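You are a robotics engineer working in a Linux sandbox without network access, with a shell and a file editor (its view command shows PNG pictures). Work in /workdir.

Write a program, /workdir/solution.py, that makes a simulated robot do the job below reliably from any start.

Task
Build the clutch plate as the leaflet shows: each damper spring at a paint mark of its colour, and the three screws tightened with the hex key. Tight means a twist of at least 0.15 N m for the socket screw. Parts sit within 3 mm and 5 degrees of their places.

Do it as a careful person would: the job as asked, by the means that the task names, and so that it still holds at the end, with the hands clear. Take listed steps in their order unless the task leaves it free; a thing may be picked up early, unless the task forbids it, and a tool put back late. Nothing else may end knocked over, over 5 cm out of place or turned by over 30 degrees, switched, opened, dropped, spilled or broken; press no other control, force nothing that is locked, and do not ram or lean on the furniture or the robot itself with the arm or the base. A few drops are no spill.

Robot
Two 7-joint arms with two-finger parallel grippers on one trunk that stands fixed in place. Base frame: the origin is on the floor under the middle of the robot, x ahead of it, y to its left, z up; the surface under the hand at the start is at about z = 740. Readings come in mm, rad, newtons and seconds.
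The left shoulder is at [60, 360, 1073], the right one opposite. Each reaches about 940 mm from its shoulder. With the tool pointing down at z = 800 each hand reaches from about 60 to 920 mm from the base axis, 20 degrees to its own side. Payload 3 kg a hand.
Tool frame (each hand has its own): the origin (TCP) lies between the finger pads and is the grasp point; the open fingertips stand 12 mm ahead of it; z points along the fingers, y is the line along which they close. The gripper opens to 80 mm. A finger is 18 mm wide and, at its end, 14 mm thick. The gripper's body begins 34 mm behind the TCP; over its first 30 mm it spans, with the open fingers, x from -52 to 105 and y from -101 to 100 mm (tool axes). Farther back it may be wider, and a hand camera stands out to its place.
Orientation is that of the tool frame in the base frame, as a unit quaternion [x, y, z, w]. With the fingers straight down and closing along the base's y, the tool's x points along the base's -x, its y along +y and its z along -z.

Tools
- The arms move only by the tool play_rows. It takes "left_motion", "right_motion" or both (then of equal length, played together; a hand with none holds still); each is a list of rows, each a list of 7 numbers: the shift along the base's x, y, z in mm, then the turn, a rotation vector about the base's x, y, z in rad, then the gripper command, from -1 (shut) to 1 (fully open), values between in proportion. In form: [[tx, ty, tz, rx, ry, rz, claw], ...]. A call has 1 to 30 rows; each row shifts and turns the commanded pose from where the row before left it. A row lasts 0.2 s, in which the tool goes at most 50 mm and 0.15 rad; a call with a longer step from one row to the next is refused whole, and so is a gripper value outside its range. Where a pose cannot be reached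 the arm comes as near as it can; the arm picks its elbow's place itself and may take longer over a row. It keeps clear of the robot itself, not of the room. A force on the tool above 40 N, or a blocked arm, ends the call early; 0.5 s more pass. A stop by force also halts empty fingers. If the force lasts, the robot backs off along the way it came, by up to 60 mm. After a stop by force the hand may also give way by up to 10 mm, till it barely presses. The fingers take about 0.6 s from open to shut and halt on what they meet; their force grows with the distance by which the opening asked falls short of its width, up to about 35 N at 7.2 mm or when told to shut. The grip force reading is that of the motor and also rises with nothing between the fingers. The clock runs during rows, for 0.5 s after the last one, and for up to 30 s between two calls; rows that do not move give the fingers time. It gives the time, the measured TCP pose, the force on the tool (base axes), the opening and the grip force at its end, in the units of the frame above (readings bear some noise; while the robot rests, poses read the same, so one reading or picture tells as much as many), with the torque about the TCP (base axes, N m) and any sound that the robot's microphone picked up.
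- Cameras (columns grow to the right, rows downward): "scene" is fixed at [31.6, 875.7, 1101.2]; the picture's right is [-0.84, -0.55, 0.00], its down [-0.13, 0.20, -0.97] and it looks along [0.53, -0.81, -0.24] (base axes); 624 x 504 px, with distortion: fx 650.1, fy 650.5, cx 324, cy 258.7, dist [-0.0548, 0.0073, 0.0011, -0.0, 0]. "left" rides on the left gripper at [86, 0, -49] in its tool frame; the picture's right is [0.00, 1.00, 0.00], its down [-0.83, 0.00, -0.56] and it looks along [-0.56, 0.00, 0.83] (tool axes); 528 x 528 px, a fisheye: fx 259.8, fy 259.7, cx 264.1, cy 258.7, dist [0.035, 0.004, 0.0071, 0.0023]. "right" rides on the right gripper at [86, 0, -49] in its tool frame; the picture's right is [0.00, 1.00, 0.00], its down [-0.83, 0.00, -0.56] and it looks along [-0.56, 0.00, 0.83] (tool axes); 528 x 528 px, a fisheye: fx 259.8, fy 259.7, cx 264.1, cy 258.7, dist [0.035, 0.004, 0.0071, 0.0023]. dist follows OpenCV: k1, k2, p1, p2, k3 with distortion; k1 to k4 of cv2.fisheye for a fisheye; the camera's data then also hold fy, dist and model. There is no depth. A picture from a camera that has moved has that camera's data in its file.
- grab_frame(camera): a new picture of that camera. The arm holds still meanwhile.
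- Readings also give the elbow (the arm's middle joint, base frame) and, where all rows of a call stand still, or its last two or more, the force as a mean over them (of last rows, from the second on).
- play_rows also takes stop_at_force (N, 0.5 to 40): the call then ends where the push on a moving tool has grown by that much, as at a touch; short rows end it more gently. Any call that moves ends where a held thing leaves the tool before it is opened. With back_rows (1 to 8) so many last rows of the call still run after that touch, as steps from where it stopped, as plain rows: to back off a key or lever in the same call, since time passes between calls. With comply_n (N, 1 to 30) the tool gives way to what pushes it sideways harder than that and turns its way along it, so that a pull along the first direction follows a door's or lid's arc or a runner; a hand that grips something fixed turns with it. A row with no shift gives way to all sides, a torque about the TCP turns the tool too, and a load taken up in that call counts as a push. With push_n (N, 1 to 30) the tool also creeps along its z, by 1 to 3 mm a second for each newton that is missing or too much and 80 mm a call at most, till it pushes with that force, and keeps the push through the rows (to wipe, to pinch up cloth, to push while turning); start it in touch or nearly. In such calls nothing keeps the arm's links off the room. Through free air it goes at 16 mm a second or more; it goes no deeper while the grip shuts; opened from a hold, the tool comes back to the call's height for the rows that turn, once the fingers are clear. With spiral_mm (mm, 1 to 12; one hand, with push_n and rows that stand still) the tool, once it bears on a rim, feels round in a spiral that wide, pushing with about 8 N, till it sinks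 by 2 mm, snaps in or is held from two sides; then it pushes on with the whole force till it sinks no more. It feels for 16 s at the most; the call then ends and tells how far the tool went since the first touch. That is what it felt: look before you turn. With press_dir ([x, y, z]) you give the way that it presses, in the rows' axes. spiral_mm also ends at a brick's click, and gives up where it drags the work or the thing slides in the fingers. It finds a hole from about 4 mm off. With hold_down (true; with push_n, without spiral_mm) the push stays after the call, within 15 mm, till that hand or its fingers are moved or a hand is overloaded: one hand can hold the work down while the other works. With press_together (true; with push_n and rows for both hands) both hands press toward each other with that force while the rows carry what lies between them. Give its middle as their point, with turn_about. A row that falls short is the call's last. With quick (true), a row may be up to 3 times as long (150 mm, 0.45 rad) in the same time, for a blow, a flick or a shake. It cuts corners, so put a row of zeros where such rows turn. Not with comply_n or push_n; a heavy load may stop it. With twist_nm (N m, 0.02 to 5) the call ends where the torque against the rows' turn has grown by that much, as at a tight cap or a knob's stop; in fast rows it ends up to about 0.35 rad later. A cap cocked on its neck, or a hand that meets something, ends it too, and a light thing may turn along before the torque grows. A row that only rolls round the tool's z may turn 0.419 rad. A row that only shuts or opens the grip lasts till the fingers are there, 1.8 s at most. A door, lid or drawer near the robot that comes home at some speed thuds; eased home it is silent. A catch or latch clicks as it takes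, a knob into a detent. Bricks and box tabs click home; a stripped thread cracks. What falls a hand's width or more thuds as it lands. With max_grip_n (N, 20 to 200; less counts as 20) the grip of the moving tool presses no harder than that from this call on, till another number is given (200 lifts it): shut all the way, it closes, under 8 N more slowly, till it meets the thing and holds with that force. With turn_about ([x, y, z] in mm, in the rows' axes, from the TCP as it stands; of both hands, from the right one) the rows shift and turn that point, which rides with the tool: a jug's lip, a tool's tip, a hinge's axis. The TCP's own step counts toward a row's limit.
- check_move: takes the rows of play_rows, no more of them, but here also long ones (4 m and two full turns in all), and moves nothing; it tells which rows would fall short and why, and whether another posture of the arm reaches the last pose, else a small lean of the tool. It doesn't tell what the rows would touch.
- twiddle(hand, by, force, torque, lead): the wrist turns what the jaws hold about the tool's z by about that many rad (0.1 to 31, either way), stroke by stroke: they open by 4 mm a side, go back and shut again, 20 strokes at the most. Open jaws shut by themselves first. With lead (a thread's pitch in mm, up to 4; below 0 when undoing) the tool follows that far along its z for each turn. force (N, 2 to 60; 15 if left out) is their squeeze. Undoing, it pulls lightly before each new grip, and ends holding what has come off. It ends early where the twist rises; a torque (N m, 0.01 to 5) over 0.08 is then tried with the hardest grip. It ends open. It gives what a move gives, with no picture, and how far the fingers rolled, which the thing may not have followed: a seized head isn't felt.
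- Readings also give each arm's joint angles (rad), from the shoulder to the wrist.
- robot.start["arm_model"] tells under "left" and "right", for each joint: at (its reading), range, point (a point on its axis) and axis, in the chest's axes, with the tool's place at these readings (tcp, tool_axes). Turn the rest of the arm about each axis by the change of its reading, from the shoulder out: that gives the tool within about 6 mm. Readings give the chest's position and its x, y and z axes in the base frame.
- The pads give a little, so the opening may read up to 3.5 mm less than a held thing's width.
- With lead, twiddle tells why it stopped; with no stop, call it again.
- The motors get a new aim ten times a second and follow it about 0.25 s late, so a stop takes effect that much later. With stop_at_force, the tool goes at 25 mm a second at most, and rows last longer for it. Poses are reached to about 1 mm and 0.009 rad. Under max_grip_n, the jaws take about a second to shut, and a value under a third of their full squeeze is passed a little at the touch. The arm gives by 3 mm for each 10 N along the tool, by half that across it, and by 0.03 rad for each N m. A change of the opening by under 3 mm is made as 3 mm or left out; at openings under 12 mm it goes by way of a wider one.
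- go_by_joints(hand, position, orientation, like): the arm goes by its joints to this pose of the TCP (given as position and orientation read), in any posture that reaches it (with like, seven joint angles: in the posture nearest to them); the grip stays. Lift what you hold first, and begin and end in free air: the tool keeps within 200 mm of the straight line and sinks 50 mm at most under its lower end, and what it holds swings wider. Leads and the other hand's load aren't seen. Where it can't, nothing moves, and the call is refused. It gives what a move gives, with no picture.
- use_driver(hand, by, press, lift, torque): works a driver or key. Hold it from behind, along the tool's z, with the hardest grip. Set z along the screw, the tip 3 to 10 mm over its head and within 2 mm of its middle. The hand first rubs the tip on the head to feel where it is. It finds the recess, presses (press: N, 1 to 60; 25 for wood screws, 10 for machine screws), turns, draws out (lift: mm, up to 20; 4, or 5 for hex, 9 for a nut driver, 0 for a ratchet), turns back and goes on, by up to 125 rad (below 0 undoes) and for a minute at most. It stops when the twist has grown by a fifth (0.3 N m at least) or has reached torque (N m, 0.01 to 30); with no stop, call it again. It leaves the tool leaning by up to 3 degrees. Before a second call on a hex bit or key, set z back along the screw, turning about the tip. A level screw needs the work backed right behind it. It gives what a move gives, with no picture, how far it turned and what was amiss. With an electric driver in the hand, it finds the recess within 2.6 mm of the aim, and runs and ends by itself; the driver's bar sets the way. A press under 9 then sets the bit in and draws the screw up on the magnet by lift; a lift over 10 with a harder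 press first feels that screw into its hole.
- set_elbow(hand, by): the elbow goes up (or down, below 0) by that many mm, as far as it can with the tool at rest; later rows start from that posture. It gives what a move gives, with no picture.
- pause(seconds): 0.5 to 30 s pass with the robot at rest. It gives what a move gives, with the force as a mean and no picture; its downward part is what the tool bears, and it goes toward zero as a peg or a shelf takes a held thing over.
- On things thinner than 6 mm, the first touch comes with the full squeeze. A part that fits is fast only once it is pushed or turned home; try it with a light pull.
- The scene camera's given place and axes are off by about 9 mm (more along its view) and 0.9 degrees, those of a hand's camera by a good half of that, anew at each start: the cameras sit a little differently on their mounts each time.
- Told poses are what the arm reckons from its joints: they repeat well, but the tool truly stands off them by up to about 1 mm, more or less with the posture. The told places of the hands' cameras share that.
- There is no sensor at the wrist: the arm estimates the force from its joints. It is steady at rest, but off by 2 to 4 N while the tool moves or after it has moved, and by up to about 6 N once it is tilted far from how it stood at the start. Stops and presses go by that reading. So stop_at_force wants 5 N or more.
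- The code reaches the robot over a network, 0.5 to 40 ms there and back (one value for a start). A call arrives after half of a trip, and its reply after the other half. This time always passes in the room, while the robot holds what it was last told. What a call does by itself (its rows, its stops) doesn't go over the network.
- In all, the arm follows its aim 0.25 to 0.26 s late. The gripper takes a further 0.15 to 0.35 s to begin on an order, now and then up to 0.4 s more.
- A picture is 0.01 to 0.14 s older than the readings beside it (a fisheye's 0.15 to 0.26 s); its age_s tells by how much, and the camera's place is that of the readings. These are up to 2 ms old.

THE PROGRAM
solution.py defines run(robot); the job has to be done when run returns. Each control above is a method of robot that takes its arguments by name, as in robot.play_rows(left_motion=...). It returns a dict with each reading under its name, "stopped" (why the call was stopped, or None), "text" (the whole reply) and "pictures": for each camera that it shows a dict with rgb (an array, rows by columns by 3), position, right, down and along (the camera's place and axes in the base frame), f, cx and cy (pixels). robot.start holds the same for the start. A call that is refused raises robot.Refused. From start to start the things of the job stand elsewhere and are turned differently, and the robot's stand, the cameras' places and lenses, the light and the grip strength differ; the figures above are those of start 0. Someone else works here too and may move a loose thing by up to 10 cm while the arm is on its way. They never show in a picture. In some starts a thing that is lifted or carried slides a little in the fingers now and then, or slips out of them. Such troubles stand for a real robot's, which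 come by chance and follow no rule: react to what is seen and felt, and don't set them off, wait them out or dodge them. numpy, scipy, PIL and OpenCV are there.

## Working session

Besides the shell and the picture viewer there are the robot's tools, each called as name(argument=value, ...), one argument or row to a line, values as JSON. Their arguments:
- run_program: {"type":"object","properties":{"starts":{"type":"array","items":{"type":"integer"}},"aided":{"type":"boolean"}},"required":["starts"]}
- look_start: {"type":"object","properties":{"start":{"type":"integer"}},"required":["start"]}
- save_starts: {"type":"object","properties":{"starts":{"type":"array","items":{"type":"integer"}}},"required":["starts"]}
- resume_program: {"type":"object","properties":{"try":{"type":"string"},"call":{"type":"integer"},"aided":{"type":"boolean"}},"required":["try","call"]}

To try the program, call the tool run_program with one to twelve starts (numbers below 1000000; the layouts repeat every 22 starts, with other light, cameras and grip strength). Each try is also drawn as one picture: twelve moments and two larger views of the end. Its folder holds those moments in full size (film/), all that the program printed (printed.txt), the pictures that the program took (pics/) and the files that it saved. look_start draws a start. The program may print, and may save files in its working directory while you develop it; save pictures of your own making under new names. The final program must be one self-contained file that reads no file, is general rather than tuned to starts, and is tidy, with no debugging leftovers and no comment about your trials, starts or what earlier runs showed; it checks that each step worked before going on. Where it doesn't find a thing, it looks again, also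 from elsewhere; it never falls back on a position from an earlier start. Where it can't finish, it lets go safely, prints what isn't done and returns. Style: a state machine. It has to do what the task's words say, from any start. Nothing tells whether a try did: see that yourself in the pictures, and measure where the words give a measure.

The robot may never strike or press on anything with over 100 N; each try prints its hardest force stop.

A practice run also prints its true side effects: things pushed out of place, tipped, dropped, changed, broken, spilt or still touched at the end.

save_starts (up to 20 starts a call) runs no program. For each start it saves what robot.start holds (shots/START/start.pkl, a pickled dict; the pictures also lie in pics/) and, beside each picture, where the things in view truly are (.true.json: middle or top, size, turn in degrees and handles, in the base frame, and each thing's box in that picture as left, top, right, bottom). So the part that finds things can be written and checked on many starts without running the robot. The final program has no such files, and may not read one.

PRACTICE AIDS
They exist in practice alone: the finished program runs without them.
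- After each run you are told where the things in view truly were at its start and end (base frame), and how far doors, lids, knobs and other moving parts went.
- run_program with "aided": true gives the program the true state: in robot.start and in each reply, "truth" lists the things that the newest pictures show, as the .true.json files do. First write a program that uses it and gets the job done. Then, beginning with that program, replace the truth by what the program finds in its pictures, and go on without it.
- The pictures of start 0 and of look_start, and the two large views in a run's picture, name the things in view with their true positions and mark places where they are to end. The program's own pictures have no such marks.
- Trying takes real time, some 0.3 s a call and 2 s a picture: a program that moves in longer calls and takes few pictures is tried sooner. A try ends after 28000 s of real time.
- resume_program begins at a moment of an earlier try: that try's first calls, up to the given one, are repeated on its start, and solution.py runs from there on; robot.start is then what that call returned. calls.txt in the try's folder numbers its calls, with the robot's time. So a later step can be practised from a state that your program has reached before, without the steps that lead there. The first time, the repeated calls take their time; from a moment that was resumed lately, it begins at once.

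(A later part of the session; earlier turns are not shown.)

```bash
cd /workdir; ls; ls dev src; wc -l src/*.py; cat src/a_head.py; cat src/f_arm.py
```

```text
dev
pics
runs
shots
solution.py
src
start0
v
dev:
_sol.py
base.py
cal.pkl
cal0.pkl
cal0.py
cases.pkl
cases2.pkl
drops.py
e1.py
e2.py
e3.py
e4.py
e5.py
e_collect.py
ed.py
ex.py
fake.py
hook_collect.txt
hook_e1.txt
hook_exp.txt
hook_key.txt
hook_screws.txt
kv.py
lib.py
lv.py
m0.pkl
m1.py
mk.sh
o1
o2
prof
rp.py
sc.py
sc2.py
sm.py
src_v1
src_v2
src_v3
src_v4
src_v5
st.py
start0.pkl
t1.py
t10.py
t11.py
t12.py
t13.py
t14.py
t15.py
t16.py
t17.py
t18.py
t19.py
t2.py
t20.py
t21.py
t22.py
t23.py
t24.py
t25.py
t26.py
t27.py
t28.py
t29.py
t3.py
t30.py
t31.py
t32.py
t33.py
t34.py
t35.py
t36.py
t37.py
t38.py
t39.py
t4.py
t40.py
t41.py
t42.py
t43.py
t44.py
t5.py
t50.py
t51.py
t52.py
t53.py
t54.py
t55.py
t56.py
t6.py
t60.py
t61.py
t62.py
t63.py
t64.py
t65.out
t65.py
t66.py
t67.py
t7.py
t8.py
t9.py
truth.py
u.py
z_debug.py

src:
a_head.py
b_vision.py
c_shapes.py
d_parts.py
e_room.py
f_arm.py
h_job.py
  120 src/a_head.py
  199 src/b_vision.py
  197 src/c_shapes.py
  110 src/d_parts.py
  125 src/e_room.py
  279 src/f_arm.py
  598 src/h_job.py
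 1628 total
"""Builds the clutch plate: washer, hub, springs, washer, preload ring, cover and three screws.

Lengths are in mm and angles in rad. A pose is a 4 x 4 matrix in the base frame. Places on the
assembly board are given from the middle of the clutch disc's top face."""

from collections import namedtuple
from contextlib import suppress
from functools import lru_cache
from itertools import takewhile

import cv2
import numpy as np
from numpy.lib.stride_tricks import sliding_window_view
from scipy import ndimage
from scipy.optimize import least_squares
from scipy.spatial.transform import Rotation

X, Y, Z = np.eye(3)


class Trouble(Exception):
    """A step did not work."""


class Missed(Trouble):
    """A thing was not seen or cannot be reached; nothing has been touched."""


# ---------------------------------------------------------------- geometry

def frame(position=(0, 0, 0), turn=(0, 0, 0)):
    """Pose from a position and a rotation vector."""
    pose = np.eye(4)
    pose[:3, :3] = cv2.Rodrigues(np.array(turn, float))[0]
    pose[:3, 3] = position
    return pose


def inverse(pose):
    return np.linalg.inv(pose)


def carry(pose, points):
    return np.asarray(points) @ pose[:3, :3].T + pose[:3, 3]


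def place_of(pose):
    return pose[..., :3, 3]


def rotation_of(pose):
    return Rotation.from_matrix(pose[:3, :3]).as_rotvec()


def shifted(pose, shift):
    return frame(shift) @ pose


def raised(pose, level):
    return shifted(pose, max(0, level - pose[2, 3]) * Z)


def spun(pose, angle, point):
    """The pose turned about the upright through a point."""
    return frame(point, angle * Z) @ frame(-point) @ pose


def attitude(yaw, rise):
    """Pose whose x axis has this heading and rises by this angle."""
    return frame(turn=yaw * Z) @ frame(turn=-rise * Y)


def slant_of(tool):
    """How far the fingers are from pointing straight down."""
    return np.arccos(np.clip(-tool[..., 2, 2], -1, 1))


def hand_pose(position, yaw=0.0, pitch=0.0, roll=0.0):
    """Tool pose with the fingers down; at yaw 0 the camera is on the robot's side."""
    return frame(position, yaw * Z) @ frame(turn=pitch * Y) @ frame(turn=roll * X) @ frame(turn=np.pi * Y)


def dot(a, b):
    return (a * b).sum(-1)


def length(vector):
    return np.linalg.norm(vector, axis=-1)


def unit(vector):
    return vector / (length(vector)[..., None] + 1e-12)


def heading(angle):
    angle = np.asarray(angle, float)
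    return np.stack([np.cos(angle), np.sin(angle), 0 * angle], -1)


def bearing(vector):
    return np.arctan2(vector[1], vector[0])


def wrapped(angle, period=2 * np.pi):
    return (angle + period / 2) % period - period / 2


def round_the_clock(count):
    return np.arange(count) * 2 * np.pi / count


def apart(a, b):
    """Level distance between two poses."""
    return length((place_of(a) - place_of(b))[..., :2])


def turn_between(a, b):
    return np.arccos(np.clip(((a * b)[..., :3, :3].sum((-1, -2)) - 1) / 2, -1, 1))


# ---------------------------------------------------------------- an arm

PARKS = {'left': (400, 470, 1250), 'right': (400, -360, 1370)}
Choice = namedtuple('Choice', 'cost pose hold part', defaults=[None] * 3)
NO_CHOICE = Choice(np.inf)


def cost_of(choice):
    return choice.cost


class Arm:
    """One arm with its gripper and its camera."""

    def __init__(self, robot, side):
        self.robot, self.side, self.room = robot, side, None
        model, start = robot.start['arm_model'][side], robot.start
        chest = np.array(start['chest axes']).T
        self.pivots = start['chest position'] + np.array(model['point']) @ chest.T
        self.axes = unit(np.array(model['axis']) @ chest.T)
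        self.limits, self.zero = np.array(model['range']), np.array(model['at'])
        self.home = frame(start['chest position'] + chest @ model['tcp'],
                          Rotation.from_matrix(chest @ np.array(model['tool_axes']).T).as_rotvec())
        self.mirror = np.array([model['axis'][0][2], 1] * 4)[:7].round()
        self.note(start)
        self.goal, self.opening = self.pose, 80
        self.mount, self.gain = inverse(self.pose) @ told_pose(start['pictures'][side]), 1.0
        self.disc = None  # the disc as this arm sees it
        self.load = None  # the part in the jaws, with its pose in the tool frame
        self.failures = []  # poses that were tried in vain

    def note(self, reply):
        self.stopped = reply.get('stopped')
        turn = Rotation.from_quat(reply[self.side + '_orientation']).as_rotvec()
        self.pose = frame(reply[self.side + '_position'], turn)
        self.joints = np.array(reply[self.side + '_joint angles'])
        self.width, self.elbow = reply[self.side + '_width'], np.array(reply[self.side + '_elbow'])

    # ---- kinematics

    def reach(self, joints):
        """The tool's pose at these joint angles."""
        pose = np.eye(4)
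        for pivot, axis, angle in zip(self.pivots, self.axes, joints - self.zero):
            pose = pose @ frame(pivot, axis * angle) @ frame(-pivot)
        return pose @ self.home

    def postures(self, pose):
        """Joint angles that give the pose, over the range of the last joint, and how strained each is.

        Only postures with the elbow on top count: those are the ones that the arm keeps by itself."""
        x, y, z, p = pose[:3].T
        q7 = np.linspace(*self.limits[6], 230) * self.mirror[6]
        u = np.outer(np.sin(q7), y) - np.outer(np.cos(q7), x)
        v = p - 207 * z - 88 * u - self.pivots[0]
        with np.errstate(invalid='ignore'):
            q4 = 0.467 + np.arccos((dot(v, v) - 326.6 ** 2 - 392.8 ** 2) / (2 * 326.6 * 392.8))
            c4, s4 = np.cos(q4), np.sin(q4)
            along = 384 + 316 * c4 + 82.5 * s4
            q6 = np.arctan2(dot(v, u), v @ z) - np.arccos(along / np.hypot(dot(v, u), v @ z))
        a5 = np.outer(np.cos(q6), z) + np.sin(q6)[:, None] * u
        e5 = (v - along[:, None] * a5) / (82.5 * c4 - 82.5 - 316 * s4)[:, None]
        a4, a6 = np.cross(a5, e5), np.cross(u, z)
        a3 = c4[:, None] * a5 - s4[:, None] * e5
        lean = np.where(dot(np.cross(Z, a3), a4) < 0, -1, 1)
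        q1 = np.arctan2(lean * a3[:, 1], lean * a3[:, 0])
        q2 = lean * np.arccos(np.clip(a3[:, 2], -1, 1))
        a2 = heading(q1 + np.pi / 2)
        q3 = np.arctan2(dot(np.cross(a2, a4), a3), dot(a2, a4))
        q5 = np.arctan2(dot(np.cross(a4, a6), a5), dot(a4, a6))
        joints = np.c_[q1, q2, q3, q4, q5, q6, q7] * self.mirror
        slack = np.c_[joints - self.limits[:, 0], self.limits[:, 1] - joints, q4 - 0.65, joints[:, 6] + 3.5].min(1)
        elbow = self.pivots[0] + 316 * a3 + 82.5 * np.cross(a4, a3)
        gap = elbow[:, 1] - self.room.at((0, WALL), 0)[1]
        strain = q3 ** 2 + q5 ** 2 + 0.12 / np.maximum(slack, 0.01) + (np.maximum(200 - gap, 0) / 40) ** 2
        wrist = v + self.pivots[0]
        clear = (gap > 150) & (wrist[:, 2] > np.where(length(wrist - self.room.at(KEY_STAND, 860)) < 130, 940, 880))
        natural = (np.abs(a4[:, 2]) < 0.05) & (np.abs(q3) < 1.2) & (np.abs(q5) < 1.6)
        return joints, np.where((slack > 0.08) & clear & natural, strain, np.inf)

    def strain(self, pose):
        """How hard it is to reach a pose and to rise from it. Near the shoulder the hand must be able to rise far."""
        near = length(place_of(pose) - self.pivots[0]) < 600
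        return max(self.postures(shifted(pose, lift * Z))[1].min() for lift in (0, 45, 140)[:2 + near])

    def points(self):
        return hand_with(self.load, max(self.opening, self.width))

    def choose(self, options, points, maps, limit=np.inf):
        """The cheapest pose that the arm reaches and where these points of the hand have room.

        An option may hold a whole stack of poses."""
        stacks = [np.reshape(option.pose, (-1, 4, 4)) for option in options]
        owners, poses = np.repeat(np.arange(len(options)), list(map(len, stacks))), np.vstack(stacks)
        costs = np.hstack([option.cost + 4 * slant_of(stack) for option, stack in zip(options, stacks)])
        costs += sum(4 * ((apart(poses, other) < 4) & (turn_between(poses, other) < 0.2)) for other in self.failures)
        hopeful = np.flatnonzero((costs < limit) & (slant_of(poses) < 1.32))
        samples = points[::37] @ poses[hopeful, :3, :3].transpose(0, 2, 1) + place_of(poses[hopeful])[:, None]
        best = NO_CHOICE
        for index in sorted(hopeful[self.room.headroom(maps[-1][0], samples) > 0.2], key=costs.__getitem__):
            pose, cost = poses[index], costs[index]
            if cost >= limit:
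                break
            cloud = carry(pose, points)
            cost += next((crowding for heights, crowding in maps if self.room.headroom(heights, cloud) > 0.2), np.inf)
            if cost < limit:
                cost += self.strain(pose)
            if cost < limit:
                best, limit = options[owners[index]]._replace(cost=cost, pose=pose), cost
        return best

    def stroke(self, pose, heights):
        """The widest clockwise turn about the upright through the tool: the pose that it begins in, and its angle."""
        poses, joints = [spun(pose, -angle, place_of(pose)) for angle in round_the_clock(36)], np.full((36, 7), np.nan)
        for index, turned_pose in enumerate(poses):
            postures, strains = self.postures(turned_pose)
            if self.strain(turned_pose) < 2.5 and self.room.headroom(heights, carry(turned_pose, hand_points(24))) > 0.2:
                joints[index] = postures[strains.argmin()]
        links = (np.abs(np.roll(joints, -1, 0) - joints).max(1) < 0.4) & (np.abs(joints[:, 6]) < 2.6)
        runs = [np.argmin(np.r_[np.roll(links, -index), False]) for index in range(36)]
        return poses[np.argmax(runs)], max(runs) * np.pi / 18

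    # ---- motion

    def play(self, rows, **options):
        for first in range(0, len(rows), 30):
            motion = [[*map(float, row), self.opening / 40 - 1] for row in rows[first:first + 30]]
            self.note(self.robot.play_rows(**{self.side + '_motion': motion}, **options))
            if self.stopped:
                self.goal = self.pose
                return False
        return True

    def follow(self, poses, **options):
        """Move through the poses, a row each. Tells whether the move ran to its end."""
        rows = [np.r_[place_of(after) - place_of(before), rotation_of(after @ inverse(before))]
                for before, after in zip([self.goal, *poses], poses)]
        self.goal = poses[-1]
        done = self.play(rows, **options)
        if 'push_n' in options:
            self.goal = shifted(self.goal, (self.pose[2, 3] - self.goal[2, 3]) * Z)
        return done

    def slide(self, pose, step=30.0, **options):
        """Move in a straight line."""
        shift, turn = place_of(pose) - place_of(self.goal), rotation_of(pose @ inverse(self.goal))
        count = int(np.ceil(max(length(shift) / step, length(turn) / 0.14, 1)))
        return self.follow([frame(place_of(self.goal) + share * shift, share * turn) @ frame(-place_of(self.goal)) @ self.goal
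                            for share in np.arange(1, count + 1) / count], **options)

    def turn(self, angle, point, lead=0.0, step=0.14, **options):
        """Turn clockwise about the upright through a point, sinking by the lead for each full turn."""
        count = int(np.ceil(abs(angle) / step))
        return self.follow([shifted(spun(self.goal, -part, point), -lead * part / (2 * np.pi) * Z)
                            for part in angle * np.arange(1, count + 1) / count], **options)

    def glide(self, pose, step=30.0):
        """Move in a straight line through free air."""
        if not self.slide(pose, step) or length(place_of(self.pose) - place_of(pose)) > 5:
            raise Trouble(f'the {self.side} arm did not get to its place')

    def feel(self, pose, force=7.0, step=3.0):
        """Move gently till the hand meets something. Returns the way that was left to go."""
        self.slide(pose, step, stop_at_force=force)
        return length(place_of(self.pose) - place_of(pose))

    def lift(self, height, step=15.0):
        self.glide(shifted(self.goal, height * Z), step)

    def wait(self, seconds):
        self.note(self.robot.pause(seconds=seconds))

    def grip(self, opening):
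        if opening != self.opening:
            self.opening = opening
            self.play([np.zeros(6)])

    def travel(self, pose):
        """Go to a pose, as low as the things on the way allow.

        A load is carried in slow rows, unless the arm folds up: rows would then swing the elbow out."""
        if apart(pose, self.goal) < 2 and turn_between(pose, self.goal) < 0.05:
            return self.glide(pose, 20)
        if abs(self.joints[2]) > 1.7:
            self.untwist()
        start, end, first, last = self.route(pose)
        self.failures.append(pose)
        if start[2, 3] > self.goal[2, 3] + 1:
            self.glide(start, 20)
        gently = self.load and max(slant_of(start), slant_of(end)) < 0.6 and last[1] > 0.2
        if gently or not self.swing(end, last):
            self.trace(end, first, last)
            if np.abs(self.joints - last).max() > 0.6:
                self.swing(end, last)
        if end[2, 3] > pose[2, 3]:
            self.glide(pose, 20)
        self.failures.pop()

    def raise_elbow(self):
        """Draw the elbow up and away if it has swung towards the wall."""
        if self.elbow[1] < self.room.at((0, WALL), 0)[1] + 130:
            self.note(self.robot.set_elbow(hand=self.side, by=100))

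    def untwist(self):
        """Bring a twisted upper arm back to its usual posture, high up where the hand has room to swing."""
        pose = hand_pose((520, PARKS[self.side][1] / 2, 1150))
        postures, strains = self.postures(pose)
        self.slide(raised(self.goal, 1050))
        self.slide(shifted(self.goal, place_of(pose) - place_of(self.goal)))
        self.swing(pose, postures[strains.argmin()])

    def route(self, pose):
        """The lowest free way to a pose: its two ends, and the joint angles there."""
        heights, points = self.room.heights(18, self.room.loose), self.points()
        start, first, end, last = self.goal, self.joints, None, None
        for level in range(780, 1200, 20):
            (starts, early), (ends, late) = (self.postures(raised(each, level)) for each in (self.goal, pose))
            if level > self.goal[2, 3] and early.min() < np.inf:
                start, first = raised(self.goal, level), starts[np.nanargmin(early + length(starts - self.joints) ** 2)]
            if late.min() < np.inf:
                end, last = raised(pose, level), ends[late.argmin()]
            if end is not None and all(self.room.headroom(heights, carry(self.reach(joints), points)) > 14
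                                       for joints in np.linspace(first, last, 16)):
                return start, end, first, last
        self.failures.append(pose)
        raise Missed(f'the {self.side} arm has no free way')

    def swing(self, pose, joints):
        """Go to a pose by the joints. Tells whether the robot found a way."""
        turn = Rotation.from_matrix(pose[:3, :3]).as_quat()
        try:
            self.note(self.robot.go_by_joints(hand=self.side, position=place_of(pose).tolist(),
                                              orientation=turn.tolist(), like=joints.tolist()))
        except self.robot.Refused:
            return False
        self.goal = self.pose if self.stopped else pose
        if self.stopped:
            raise Trouble(f'the {self.side} arm was stopped on its way')
        return True

    def trace(self, pose, first, last):
        """Go to a pose in short rows, along the way that the tool takes between two postures."""
        errors = [inverse(self.reach(joints)) @ end for joints, end in ((first, self.goal), (last, pose))]
        errors = [np.r_[place_of(error), 100 * rotation_of(error)] for error in errors]
        poses = np.array([moved(self.reach(joints), error)
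                          for joints, error in zip(np.linspace(first, last, 300), np.linspace(*errors, 300))])
        steps = np.maximum(length(np.diff(place_of(poses), axis=0)) / 24, turn_between(poses[1:], poses[:-1]) / 0.12)
        if not self.follow([*poses[1:][np.diff(np.cumsum(steps) // 1, prepend=0) > 0], pose]):
            raise Trouble(f'the {self.side} arm was stopped on its way')
        if length(place_of(self.pose) - place_of(pose)) > 5 and not self.swing(pose, last):
            raise Trouble(f'the {self.side} arm did not get to its place')

    def park(self):
        self.travel(hand_pose(PARKS[self.side]))

    # ---- sight

    def look(self):
        self.wait(0.5)
        picture = self.robot.grab_frame(camera=self.side)['pictures'][self.side]
        return View(picture, self.pose @ self.mount, self.gain)

    def look_at(self, point, height, yaw=0.0, insist=0.3, slant=0.2, aside=0.0):
        """Take a picture of a point from a height; slant and aside set the camera off, as shares of the height."""
        options = []
        for turn in wrapped(round_the_clock(12)):
            sight = carry(frame(turn=(yaw + turn) * Z), (slant, aside, -1))
            for pitch, roll, _ in [0 * Z, *0.2 * heading(round_the_clock(8)), *0.4 * heading(round_the_clock(8))]:
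                pose = hand_pose(point - height * sight, yaw + turn, pitch, roll) @ frame(-place_of(self.mount))
                askew = np.arccos(min(1, unit(sight) @ (pose @ self.mount)[:3, 2]))
                cost = insist * abs(turn) + 2 * np.hypot(pitch, roll) + 20 * max(0, askew - 0.55)
                options += [Choice(cost + back / 25, shifted(pose, -back * sight)) for back in (0, 50)]
        pose = self.choose(options, self.points(), self.room.maps(self.room.loose, [20])).pose
        if pose is None:
            raise Missed(f'the {self.side} camera cannot be brought there')
        self.travel(pose)
        return self.look()
```

```bash
cd /workdir; sed -n 1,330p src/h_job.py
```

```text
# ---------------------------------------------------------------- the job

LOOKOUTS = {'left': [(-50, 310), (60, 400), (-120, 420), (-20, 0), (-120, 150), (-70, -200)],
            'right': [(-70, -240), (60, -340), (-120, -380), (-20, 0), (-120, -100), (-70, 200)]}
SEARCH = [0 * X, *0.9 * heading(round_the_clock(6)), *1.7 * heading(round_the_clock(12))]
SIDEWAYS = (0, 1, 1, 0, 0, 0)
SEATED_HEAD = 802.6  # level of a screw's top when it is home
LEFT_FOR_KEY = 1.6  # how far above that the fingers leave it
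TWIST = 0.3
PATIENCE = 10  # setbacks that one step may have


def measure(room, part, views):
    """The pose of a part from several views; the first of them gave its rough place."""
    if part.kind is SCREW:
        return measure_screw(room, part, views)
    shape, eye = part.kind.shape, views[0].eye
    pose, share = fit(views, shape, part.pose, shape.play)
    if share < shape.sure:
        turns = [frame(turn=rotation_of(part.pose)) @ lean for lean in (frame(), *shape.leans)]
        starts = [along_sight(frame(place_of(part.pose)) @ turn, eye, resting(part.kind, 0 * Z, turn, level)[2, 3])
                  for level in room.surfaces(part) for turn in turns]
        rough = sorted((fit(views, shape, start, shape.play, (6, 3)) for start in starts), key=lambda item: -item[1])
        fine = [fit(views, shape, start, shape.play) for start, _ in rough[:4]]
        pose, share = max([(pose, share), *fine], key=lambda item: item[1])
    return confirm(room.seated(Part(part.kind, shape.steadied(pose))), shape, views)


def measure_screw(room, part, views):
    for hole in room.holes():
        if apart(hole, part.pose) < 9:
            pose, share = fit(views, SCREW_HEAD, hole, SIDEWAYS, (3, 2))
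            if share > SCREW_HEAD.sure:
                return confirm(Part(SCREW, pose), SCREW_HEAD, views)
    rough = sweep(views, SCREW.shape, place_of(part.pose), room.surfaces(part))
    pose, share = fit(views, SCREW.shape, rough, SCREW.shape.play, (3, 2, 2))
    if share < 0.42:
        raise Missed('what was sighted is no screw')
    return confirm(room.seated(Part(SCREW, SCREW.shape.steadied(pose))), SCREW.shape, views)


def confirm(part, shape, views):
    """The part at its exact place on its level, if the last view still shows it there."""
    pose = fit(views, shape, part.pose, np.c_[part.pose[:2, :3], np.zeros((2, 3))], (3, 2))[0]
    if fit(views[-1:], shape, pose, [0.3, 0.3, 0.3, 0, 0, 0], (3,))[1] < 0.18:
        raise Missed(f'the {part.kind.name} is not where it was seen')
    return Part(part.kind, pose)


def measure_key(view, pose):
    """The held key's pose, swung about its handle to where the tip shows; as it was if the tip does not show clearly."""
    shape, start = KEY_SHAFT, pose @ UPRIGHT
    shaft, share = fit([view], shape, start, shape.play)
    if share < shape.sure:
        rough = max((fit([view], shape, start @ lean, shape.play, (6, 3)) for lean in shape.leans), key=lambda item: item[1])
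        shaft, share = fit([view], shape, rough[0], shape.play)
    return shaft @ inverse(UPRIGHT) if share > shape.sure else pose


def key_on(screw, load, yaw=0.0):
    """The hand's pose with the key upright and its tip on a screw's head."""
    return frame(place_of(screw) + (10 + KEY_LENGTH) * Z, yaw * Z) @ inverse(load.pose)


class Job:
    """The state machine. Each state is a method that returns the next one."""

    def __init__(self, robot):
        self.robot, self.room = robot, None
        self.arms = {side: Arm(robot, side) for side in ('left', 'right')}
        self.arm, self.parked = None, set()
        self.todo, self.untightened = [], []
        self.step = None  # the step whose seat the part in hand goes to
        self.target, self.views = None, []  # the grasp that is planned, and the views that it rests on
        self.socket, self.stroke, self.misses = None, 0, 0  # where the key turns, and how far at a time
        self.setbacks, self.lost_at = 0, None
        self.doubts = 0  # how often the part has been checked since it was last taken

    def use(self, side):
        """Work with this arm, the other being out of the way."""
        for other in self.arms.keys() - self.parked - {side}:
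            self.arms[other].park()
        self.arm, self.parked = self.arms[side], self.arms.keys() - {side}
        if self.arm.disc is not None:
            self.room.disc = self.arm.disc
        return self.arm

    # ---- getting ready

    def find_disc(self):
        left = self.arms['left']
        views = [View(picture, told_pose(picture)) for picture in map(self.robot.start['pictures'].get, self.arms)]
        for place in ((520, 200, 1080), (680, 150, 1080), None):
            found = [item for view in views for item in spot(view, WINDOWS, (600, 0, DISC_LEVEL), 260, 3)]
            score, pose = max(found, key=lambda item: item[0], default=(0, None))
            if score > 0.55:
                break
            if place is None:
                raise Trouble('the clutch disc is not in sight')
            left.glide(hand_pose(place))
            views = [left.look()]
        self.room = Room(frame(place_of(pose), wrapped(rotation_of(pose)[2], np.pi / 3) * Z))
        for arm in self.arms.values():
            arm.room = self.room
        return self.calibrate

    def calibrate(self):
        """Learn where each camera truly sits, and read the paint marks."""
        for side in ('left', 'right'):
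            if self.arms[side].disc is not None:
                continue
            arm, views, tools = self.use(side), [], []
            for yaw, slant, aside in ((-1.2, 0.2, 0), (0, 0.35, 0.4), (0, 0.35, -0.4), (1.2, 0.2, 0)):
                views.append(arm.look_at(place_of(self.room.disc), 180 + 15 * self.setbacks, yaw, 2, slant, aside))
                tools.append(arm.pose)
            arm.mount, disc = calibrate(views, tools, arm.mount, self.room.disc)
            bare_steel = np.vstack([radius * heading(round_the_clock(60)) for radius in (32, 72)])
            arm.gain = 100 / np.median([view.colours_at(carry(disc, bare_steel)) for view in views], (0, 1))
            marks = np.median([view.colours_at(carry(disc, MARK_RADIUS * heading(SIXTHS))) for view in views], 0)
            colours = [RED_SPRING if hue(c, RED) > hue(c, YELLOW) else YELLOW_SPRING for c in marks * arm.gain]
            if colours.count(RED_SPRING) != 3:
                raise Trouble('the paint marks cannot be read')
            arm.disc = self.room.disc = disc
            self.room.built = [Part(KEY, disc @ KEY_IN_STAND)]
            self.todo = leaflet(colours)
        return self.next_step

    def next_step(self):
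        self.setbacks = self.doubts = 0
        for arm in self.arms.values():
            arm.failures = []
        if self.todo and self.todo[0].kind is KEY:
            self.room.loose += [part for part in self.room.built if part.kind is KEY]
            self.room.built = [part for part in self.room.built if part.kind is not KEY]
        return self.find if self.todo else self.finish

    # ---- planning

    def grasp(self, part):
        """The easiest grasp of a part that also lets the hand do the next thing with it."""
        kind, best = part.kind, NO_CHOICE
        maps = self.room.maps(self.room.others(part.pose))
        groups = [[Choice(hold.cost, part.pose @ kind.alike @ hold.pose, hold, part)] for hold in kind.holds]
        stood_up = part.pose[2, 0] > 0.99 and part.pose[2, 3] > DISC_LEVEL
        if kind is SCREW and not stood_up:
            groups += [[Choice(hold.cost, part.pose @ hold.pose, hold, part) for hold in pinches(part.pose, pitch)]
                       for pitch in (0, 0.15, -0.15, 0.3, -0.3, 0.45, -0.45)]
        for group in groups:
            options = [option._replace(cost=option.cost + self.reluctance(option.pose)) for option in group]
            choice = self.arm.choose(options, hand_points(group[0].hold.opening), maps, min(best.cost, 50))
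            if choice is not NO_CHOICE:
                load = Part(kind, inverse(choice.hold.pose), choice.hold)
                cost = choice.cost + self.release(load, best.cost - choice.cost, not stood_up).cost
                best = min(best, choice._replace(cost=cost + (self.effort(load) if kind is KEY else 0)), key=cost_of)
        return best

    def reluctance(self, poses):
        """A cost for turning the hand far, and for a low slant."""
        return 0.1 * turn_between(poses, self.arm.goal) + 100 * (slant_of(poses) > 0.9)

    def open_steps(self, kind):
        """The steps that come next; like parts may go in in any order."""
        return list(takewhile(lambda step: step.kind is kind, self.todo))

    def release(self, load, limit=np.inf, may_rest=True):
        """The easiest pose from which a load can be let go: on its seat, or a screw also where it can be taken better."""
        kind, best = load.kind, NO_CHOICE
        if load.hold.give < 3:
            options = []
            for step in self.open_steps(kind):
                poses = self.arm.disc @ step.pose @ kind.alike @ inverse(load.pose)
                options += [Choice(extra / 4 + 100 * (slant_of(poses) > 0.45), shifted(poses, (kind.drop + extra) * Z), part=step)
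                            for extra in (0, 2, 6, 8, 11)]
            best = self.arm.choose(options, hand_points(round(load.hold.width + 4)), [(self.room.heights(1), 0)], 50)
        if kind is SCREW and may_rest:
            for rests in (stands(), beds(SCREW))[load.hold.give > 3:]:
                if min(cost for cost, _ in rests) < min(best.cost, limit):
                    best = min(best, self.put_down(load, rests, min(best.cost, limit)), key=cost_of)
        return best

    def put_down(self, load, rests, limit=np.inf):
        """The easiest pose in which a load can be put down in one of these ways."""
        options = [Choice(cost, shifted(self.arm.disc @ rest, 3 * Z) @ load.kind.alike @ inverse(load.pose))
                   for cost, rest in rests]
        maps = self.room.maps(self.room.loose, (20, 6))
        return self.arm.choose(options, hand_with(load, load.hold.opening), maps, limit)

    def effort(self, load):
        """A cost for the strokes that the key, so held, needs at the screws."""
        heights = self.room.heights(4)
        poses = [key_on(self.arm.disc @ screw, load) for screw in self.untightened]
        return sum(4 / angle if angle > 1.3 else 50 for _, angle in (self.arm.stroke(pose, heights) for pose in poses))

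    def take_aim(self, part):
        self.target = self.grasp(part)
        if self.target is NO_CHOICE:
            raise Missed(f'the {part.kind.name} cannot be grasped there')
        return self.target

    # ---- finding and taking a part

    def note_parts(self, view, centre, half):
        """Bring the room's loose parts up to date within a square."""
        room, wanted = self.room, [step.kind for step in self.todo]
        kinds = {kind.name: kind for kind in wanted if kind is wanted[0] or (kind.pat and kind.side == self.arm.side)}
        room.loose = [part for part in room.loose
                      if part.kind.name not in kinds or np.abs(place_of(part.pose) - centre)[:2].max() > half]
        for kind in kinds.values():
            middle = np.r_[centre[:2], centre[2] + kind.rest]
            sighted = dark_spots(view, middle, half) if kind is SCREW else spot(view, kind.shape, middle, half)
            parts = [room.settled(Part(kind, pose), view.eye) for _, pose in sighted]
            room.loose += [part for part in parts if self.is_new(part)][:wanted.count(kind) + 2 * (kind is SCREW)]

    def is_new(self, part):
        """Whether what was sighted lies on the table and is none of the parts that are built in."""
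        x = carry(inverse(self.room.disc), place_of(part.pose))[0]
        known = [other for other in self.room.built if other.kind is part.kind and part.kind is not WASHER]
        return TABLE_EDGE + 4 < x < 175 and all(apart(other.pose, part.pose) > 13 for other in known)

    def survey(self, centre):
        y = carry(inverse(self.room.disc), centre)[1]
        arm = self.use(self.arm.side if abs(y) < 160 else 'left' if y > 0 else 'right')
        self.note_parts(arm.look_at(centre, 300), centre, 210)

    def find(self):
        """Look for the next part, farther and farther afield, till one is found that a hand can take."""
        kind, tried = self.todo[0].kind, []
        for centre in [self.lost_at, *[self.room.at(place, 0) for place in LOOKOUTS[kind.side]]]:
            if centre is not None:
                with suppress(Missed):
                    self.survey(self.room.ground(centre))
            first = self.arm.side if self.setbacks else kind.side
            for side in sorted(self.arms, key=lambda side: (len(self.arms[side].failures) // 2, side != first)):
                parts = [part for part in self.room.loose if part.kind is kind
                         and not any(side == other and apart(pose, part.pose) < 10 for other, pose in tried)]
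                if parts:
                    self.use(side)
                for grasp, part in sorted(zip(map(self.grasp, parts), parts), key=self.urgency):
                    tried.append((side, part.pose))
                    with suppress(Missed):
                        return self.inspect(part, grasp)
        raise Trouble(f'no {kind.name} is within reach')

    def urgency(self, candidate):
        """What lies on the disc is taken first, then what is easiest."""
        grasp, part = candidate
        return apart(part.pose, self.room.disc) > DISC_RADIUS, grasp.cost

    def inspect(self, part, grasp):
        """Look at a part from close by and plan its grasp."""
        arm, room, (kind, pose, _) = self.arm, self.room, part
        yaw = 0 if grasp is NO_CHOICE or kind is SCREW else bearing(-grasp.pose[:3, 0])
        self.views = [arm.look_at(place_of(pose), 150, yaw)]
        self.note_parts(self.views[0], place_of(pose) - kind.rest * Z, 50)
        near = [part for part in room.loose if part.kind is kind and apart(part.pose, pose) < 22]
        if not near:
            raise Missed(f'the {kind.name} is not where it was seen')
        part = min(near, key=lambda part: apart(part.pose, pose))
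        if kind is SCREW or grasp is NO_CHOICE or self.setbacks:
            self.views += [arm.look_at(place_of(part.pose), 100, yaw, 0.6, 0.5, aside) for aside in (0.7, -0.7)]
            part = measure(room, part, self.views)
        else:
            part = Part(kind, fit(self.views, kind.shape, part.pose, [4, 4, 0, 0, 0, 10])[0])
        self.lost_at = None
        for step in self.open_steps(kind):
            seat = arm.disc @ step.pose
            if apart(seat, part.pose) < 3 and kind is not KEY:
                self.step = step
                if kind is SCREW:
                    return self.run_down
                if self.doubts < 2:
                    return self.check
                if part.pose[2, 3] < seat[2, 3] + 2 and self.grasp(part) is NO_CHOICE:
                    return self.tick_off(seat)
        self.take_aim(part)
        return self.pick

    def pick(self):
        arm, grasp = self.arm, self.target
        arm.grip(grasp.hold.opening)
        arm.travel(shifted(grasp.pose, 32 * Z))
        grasp = self.take_aim(measure(self.room, grasp.part, [*self.views, arm.look()]))
        self.close_on(grasp)
        self.doubts = 0
        way_out = self.room.way_out(grasp.part)
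        if way_out.any():
            arm.lift(3)
            arm.glide(shifted(arm.goal, way_out), 8)
        arm.lift(45 if arm.load.kind is KEY else 30)
        self.check_load(arm.look())
        return self.aim_key if arm.load.kind is KEY and self.untightened else self.place

    def close_on(self, grasp):
        arm, (kind, pose, _), hold = self.arm, grasp.part, grasp.hold
        arm.grip(hold.opening)
        if turn_between(grasp.pose, arm.goal) > 0.5:
            arm.travel(shifted(grasp.pose, 32 * Z))
        arm.glide(shifted(grasp.pose, 22 * Z))
        arm.failures.append(grasp.pose)
        if arm.feel(shifted(grasp.pose, -hold.plunge * Z), 9, 5) > 2.5 + hold.plunge:
            raise Trouble(f'the fingers met something on their way to the {kind.name}')
        arm.grip(0)
        if abs(arm.width - hold.width) > hold.give:
            arm.grip(hold.opening)
            raise Trouble(f'the jaws did not close rightly on the {kind.name}')
        arm.failures.pop()
        held = inverse(arm.pose) @ grasp.pose @ inverse(hold.pose)
        held[1, 3] = inverse(hold.pose)[1, 3]
        if isinstance(kind.shape, Rod):
            held[:3, :3] = hold.pose[:3, :3].T
        arm.load = Part(kind, held, hold)
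        self.room.loose = self.room.others(pose)

    def check_load(self, view):
        """See that the part is still in the jaws. Follow a screw or the key if it has turned or slid there."""
        arm, (kind, held, hold) = self.arm, self.arm.load
        if abs(arm.width - hold.width) > hold.give:
            raise Trouble(f'the {kind.name} is no longer rightly in the jaws')
        pose = arm.pose @ held
        if kind is KEY:
            pose = measure_key(view, pose)
        elif kind is SCREW and hold.give < 3:
            slide, swing = np.r_[2 * pose[2, :3], 0, 0, 0], (0, 0, 0.6, 0, 10, 0)
            seen, share = fit([view], SCREW.shape, pose, [slide, swing], (10, 6, 3, 2))
            if share > 0.55 and (turn_between(seen, pose) > 0.12 or abs(seen[2, 3] - pose[2, 3]) > 1.5):
                pose = seen
        arm.load = arm.load._replace(pose=inverse(arm.pose) @ pose)

    # ---- putting a part in
```

```bash
cd /workdir; sed -n 330,800p src/h_job.py
```

```text
    def place(self):
        arm, load = self.arm, self.arm.load
        kind, release = load.kind, self.release(load)
        if release is NO_CHOICE:
            raise Trouble(f'the {kind.name} cannot be put in as it is held')
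        if release.part is None:
            self.set_down(release.pose)
            return self.find
        self.step = release.part
        arm.travel(shifted(release.pose, kind.entry * Z))
        view = arm.look()
        self.check_load(view)
        pose = shifted(release.pose @ load.pose @ inverse(arm.load.pose), self.drift(view))
        height = kind.entry
        for offset in SEARCH:
            arm.glide(shifted(pose, offset + height * Z))
            left = arm.feel(shifted(pose, offset - 0.5 * Z))
            if left < kind.leeway:
                break
            height = left + 3
            arm.lift(4)
        else:
            raise Trouble(f'the {kind.name} does not go in')
        self.let_go(6)
        return self.run_down if kind is SCREW else self.check

    def drift(self, view):
        """How far the disc lies from its known place, as the arm sees it in its present posture."""
        disc, share = fit([view], MARKS, self.arm.disc, [1, 1, 0, 0, 0, 0], (3, 2))
        return (place_of(disc) - place_of(self.arm.disc)) * (share > 0.25)

    def let_go(self, play):
        arm = self.arm
        self.room.loose.insert(0, Part(arm.load.kind, arm.pose @ arm.load.pose))
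        arm.grip(arm.width + play)
        arm.load = None
        arm.lift(30)

    def set_down(self, pose):
        """Put the load down on a free place."""
        arm = self.arm
        self.setbacks += 0.5
        arm.travel(shifted(pose, 12 * Z))
        self.check_load(arm.look())
        arm.feel(shifted(pose, -7 * Z), 6, 2)
        self.let_go(12)

    def pat(self, top, opening):
        """Press lightly with the fingertips on what stands at a point. Returns how much higher than that it is."""
        arm = self.arm
        poses = np.array([hand_pose(top, yaw, pitch) @ frame((9 * np.sign(pitch), 0, -12))
                          for yaw in round_the_clock(12) for pitch in (0, 0.2, -0.2, 0.4, -0.4)])
        options = [Choice(turn_between(poses, arm.goal) + 2 * (slant_of(poses) > 0.1), poses)]
        pose = arm.choose(options, hand_points(opening), self.room.maps()).pose
        if pose is None:
            raise Missed(f'the {arm.side} hand cannot reach the seat')
        arm.grip(opening)
        arm.travel(shifted(pose, 12 * Z))
        excess = arm.feel(shifted(pose, -6 * Z), 10) - 6
        arm.lift(25)
        return excess

    def check(self):
        """Feel that the part lies flat on its seat, and see that it is there and rightly turned."""
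        arm, (kind, seat, _) = self.arm, self.step
        seat = arm.disc @ seat
        self.doubts += 1
        excess = self.pat(place_of(seat) + kind.pat[1] * Z, kind.pat[0]) if kind.pat else 0
        view = arm.look_at(place_of(seat), 130, bearing(-arm.goal[:3, 0]))
        shape, slack = STEEL_ON_STEEL.get(kind.name, kind.shape), kind.tolerance / 3
        pose, share = fit([view], shape, seat, slack * np.array([1, 1, 1, 0, 0, 2]), (round(6 * slack), 6, 3, 2))
        miss = length((carry(pose, shape.hull) - carry(seat, shape.hull))[:, :2]).max()
        if abs(excess) > 1.7 or share < 0.15 or miss > kind.tolerance:
            raise Trouble(f'the {kind.name} does not sit rightly')
        return self.tick_off(seat)

    def tick_off(self, pose):
        self.room.loose = self.room.others(pose)
        self.room.built.append(Part(self.step.kind, pose))
        self.todo = [step for step in self.todo if step is not self.step]
        return self.next_step

    # ---- the screws

    def run_down(self):
        """Start the screw with the fingers and run it down till it stands a little short of the cover."""
        angles = {side: self.finger_stroke(arm, self.step.pose)[1] for side, arm in self.arms.items()}
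        arm = self.use(self.arm.side if angles[self.arm.side] > 2.5 else max(angles, key=angles.get))
        screw = self.gauge_screw(arm.disc @ self.step.pose)
        turns = (screw[2, 3] + 10 - SEATED_HEAD - LEFT_FOR_KEY) / LEAD
        if turns < 0.7:
            self.untightened.append(inverse(arm.disc) @ screw)
            return self.tick_off(screw)
        self.setbacks += 1
        start, stroke = self.finger_stroke(arm, inverse(arm.disc) @ screw)
        if stroke < 1 or self.setbacks >= PATIENCE:
            raise Trouble('the screw cannot be run down')
        count = int(np.ceil(2 * np.pi * turns / stroke))
        angle = 2 * np.pi * turns / count
        arm.travel(shifted(start, 20 * Z))
        arm.feel(start, 9, 5)
        for index in range(count):
            if index:
                arm.turn(-angle, place_of(screw), step=0.4)
            arm.grip(0)
            turned_well = abs(arm.width - 12.2) < 2 and arm.turn(angle, place_of(screw), LEAD, 0.4)
            arm.grip(20)
            if not turned_well:
                raise Trouble('the screw does not turn in the fingers')
        arm.lift(20)
        return self.run_down

    def finger_stroke(self, arm, screw):
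        return arm.stroke(hand_pose(place_of(arm.disc @ screw) + 15 * Z), self.room.heights(4))

    def gauge_screw(self, screw):
        """Feel how high a screw stands in its post, and see just where."""
        arm = self.arm
        self.lost_at = place_of(screw)
        excess = self.pat(place_of(screw) + 6 * Z, 0) - 4
        arm.grip(20)
        pose, share = fit([arm.look()], SCREW_HEAD, shifted(screw, excess * Z), SIDEWAYS, (3, 2))
        if share < 0.45 or apart(pose, screw) > 2.5 or not -9 < excess < 2:
            raise Trouble('the screw does not stand in its post')
        self.lost_at = None
        return pose

    def aim_key(self):
        """Gauge the key's tip on the cover, where it also shows clearly, and set it on the next screw."""
        arm, screw = self.arm, self.arm.disc @ self.untightened[0]
        if self.setbacks >= PATIENCE:
            raise Trouble('the screw does not get tight')
        start, self.stroke = arm.stroke(key_on(screw, arm.load), self.room.heights(4))
        yaw = bearing((start @ arm.load.pose)[:3, 0])
        view = self.gauge_key(self.touch_beside(screw, yaw))
        screw = fit([view], SCREW_HEAD, screw, SIDEWAYS, (4, 3, 2))[0]
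        self.socket = shifted(screw, SEARCH[self.misses // 2 % 7])
        pose = key_on(self.socket, arm.load, yaw)
        arm.glide(raised(arm.goal, pose[2, 3] + 4))
        arm.glide(shifted(pose, 4 * Z))
        arm.feel(shifted(pose, -6 * Z), 5, 1.5)
        return self.drive

    def touch_beside(self, screw, yaw):
        """The hand's pose with the key's tip on the cover, beside a screw that the shaft does not hide."""
        arm, options = self.arm, []
        for angle in (-0.28, 0.28):
            beside = spun(shifted(screw, (COVER_LEVEL - 10 - screw[2, 3]) * Z), angle, place_of(arm.disc))
            for turn in (0, 0.3, 0.6, 0.9):
                pose = key_on(beside, arm.load, yaw - turn)
                to_eye, to_screw = (unit(place_of(other - beside)[:2]) for other in (pose @ arm.mount, screw))
                options.append(Choice(turn + 3 * (dot(to_eye, to_screw) < -0.85), pose))
        pose = arm.choose(options, hand_points(24), self.room.maps(margins=[4])).pose
        if pose is None:
            raise Trouble('the key does not reach the screw')
        return pose

    def gauge_key(self, touch):
        """Feel how deep the key sits in the jaws and see where its tip is. Returns the view."""
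        arm = self.arm
        arm.travel(shifted(touch, 22 * Z))
        arm.glide(shifted(touch, 9 * Z))
        held = arm.load.pose @ frame((10 - arm.feel(shifted(touch, -10 * Z), 5, 2)) * Z)
        held[2, 3] = np.clip(held[2, 3], -2, 10)
        arm.glide(shifted(touch @ arm.load.pose @ inverse(held), 4 * Z))
        arm.load = arm.load._replace(pose=held)
        view = arm.look()
        self.check_load(view)
        return view

    def drive(self):
        """One stroke of the key. Lightly pressed, it drops into the hexagon as it begins to turn."""
        arm, width = self.arm, self.arm.width
        tight = self.wind(min(self.stroke, 1.3), push_n=3, press_dir=[0, 0, -1])
        if not tight and self.depth() < 4:
            arm.feel(shifted(arm.goal, (self.depth() - 5) * Z), 5, 1.5)
        inside = 2.8 < self.depth() < 7
        if inside and not tight:
            tight = self.wind(self.stroke - 1.3)
            level = max(self.socket[2, 3] - LEAD * (self.stroke - 0.4) / (2 * np.pi), SEATED_HEAD - 10)
            self.untightened[0][2, 3] = level - DISC_LEVEL
        arm.turn(-0.12 - max(arm.width - width, 0) / 16, place_of(self.socket))
        arm.lift(14, 5)
        self.misses = 0 if inside else self.misses + 1
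        self.setbacks += 0.3 if inside else 0.5
        if tight:
            self.untightened.pop(0)
            self.setbacks = 0
        return self.aim_key if self.untightened else self.place

    def depth(self):
        """How far the key's tip lies under the top of the screw."""
        return key_on(self.socket, self.arm.load)[2, 3] - self.arm.pose[2, 3]

    def wind(self, angle, **options):
        """Turn the key in the screw. Tells whether it has come tight, so that the handle pries the jaws apart."""
        arm, axis, pried = self.arm, place_of(self.socket), self.arm.width + 0.6
        while angle > 0.1 and arm.width < pried:
            start = arm.pose
            if arm.turn(angle, axis, LEAD, 0.1, twist_nm=TWIST, **options):
                break
            angle -= rotation_of(start @ inverse(arm.pose))[2] % (2 * np.pi) + 0.25
            if arm.width < pried:
                arm.turn(0.25, axis, step=0.05)
        return arm.width >= pried

    # ---- trouble and the end

    def recover(self):
        """Free the hand, put down what it may still hold, and take up the step again."""
        arm = self.arm
        if any(other.disc is None for other in self.arms.values()):
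            return self.calibrate if self.room else self.give_up
        arm.wait(1)
        if arm.load and arm.width < 3:
            self.lost_at = np.r_[place_of(arm.pose)[:2], BOARD_LEVEL]
            arm.load = None
        arm.raise_elbow()
        arm.slide(shifted(arm.goal, 30 * Z), 10)
        if arm.load and arm.load.kind is KEY:
            return self.aim_key if self.untightened else self.place
        if arm.load:
            self.put_away()
        return self.find

    def give_up(self):
        """Say what is not done, and let go of the load where it does no harm."""
        arm = self.arm
        undone = [step.kind.name for step in self.todo or leaflet([RED_SPRING, YELLOW_SPRING] * 3)]
        print('Not in place:', ', '.join(undone) + '.', 'Screws put in but not tightened:', len(self.untightened))
        for attempt in (self.put_away, self.lower):
            if arm and arm.load:
                with suppress(Trouble, self.robot.Refused):
                    attempt()
        return self.finish

    def put_away(self):
        """Return the key to its stand, or lay another load on a free place."""
        arm, load = self.arm, self.arm.load
        arm.load = load._replace(hold=load.hold._replace(width=arm.width))
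        if load.kind is KEY:
            self.place()
        elif (pose := self.put_down(arm.load, beds(load.kind)).pose) is not None:
            self.set_down(pose)
        else:
            raise Trouble(f'there is no free place for the {load.kind.name}')

    def lower(self):
        """Let go of the load on whatever lies under it."""
        arm = self.arm
        arm.feel(shifted(arm.goal, (TABLE_LEVEL - arm.goal[2, 3]) * Z), 6, 20)
        self.let_go(12)

    def finish(self):
        if self.arm:
            with suppress(Trouble, self.robot.Refused):
                self.arm.park()


def run(robot):
    job = Job(robot)
    state = job.find_disc
    while state:
        try:
            state = state()
        except (Trouble, robot.Refused):
            job.setbacks += 1
            state = job.recover if job.setbacks < PATIENCE else job.give_up
```

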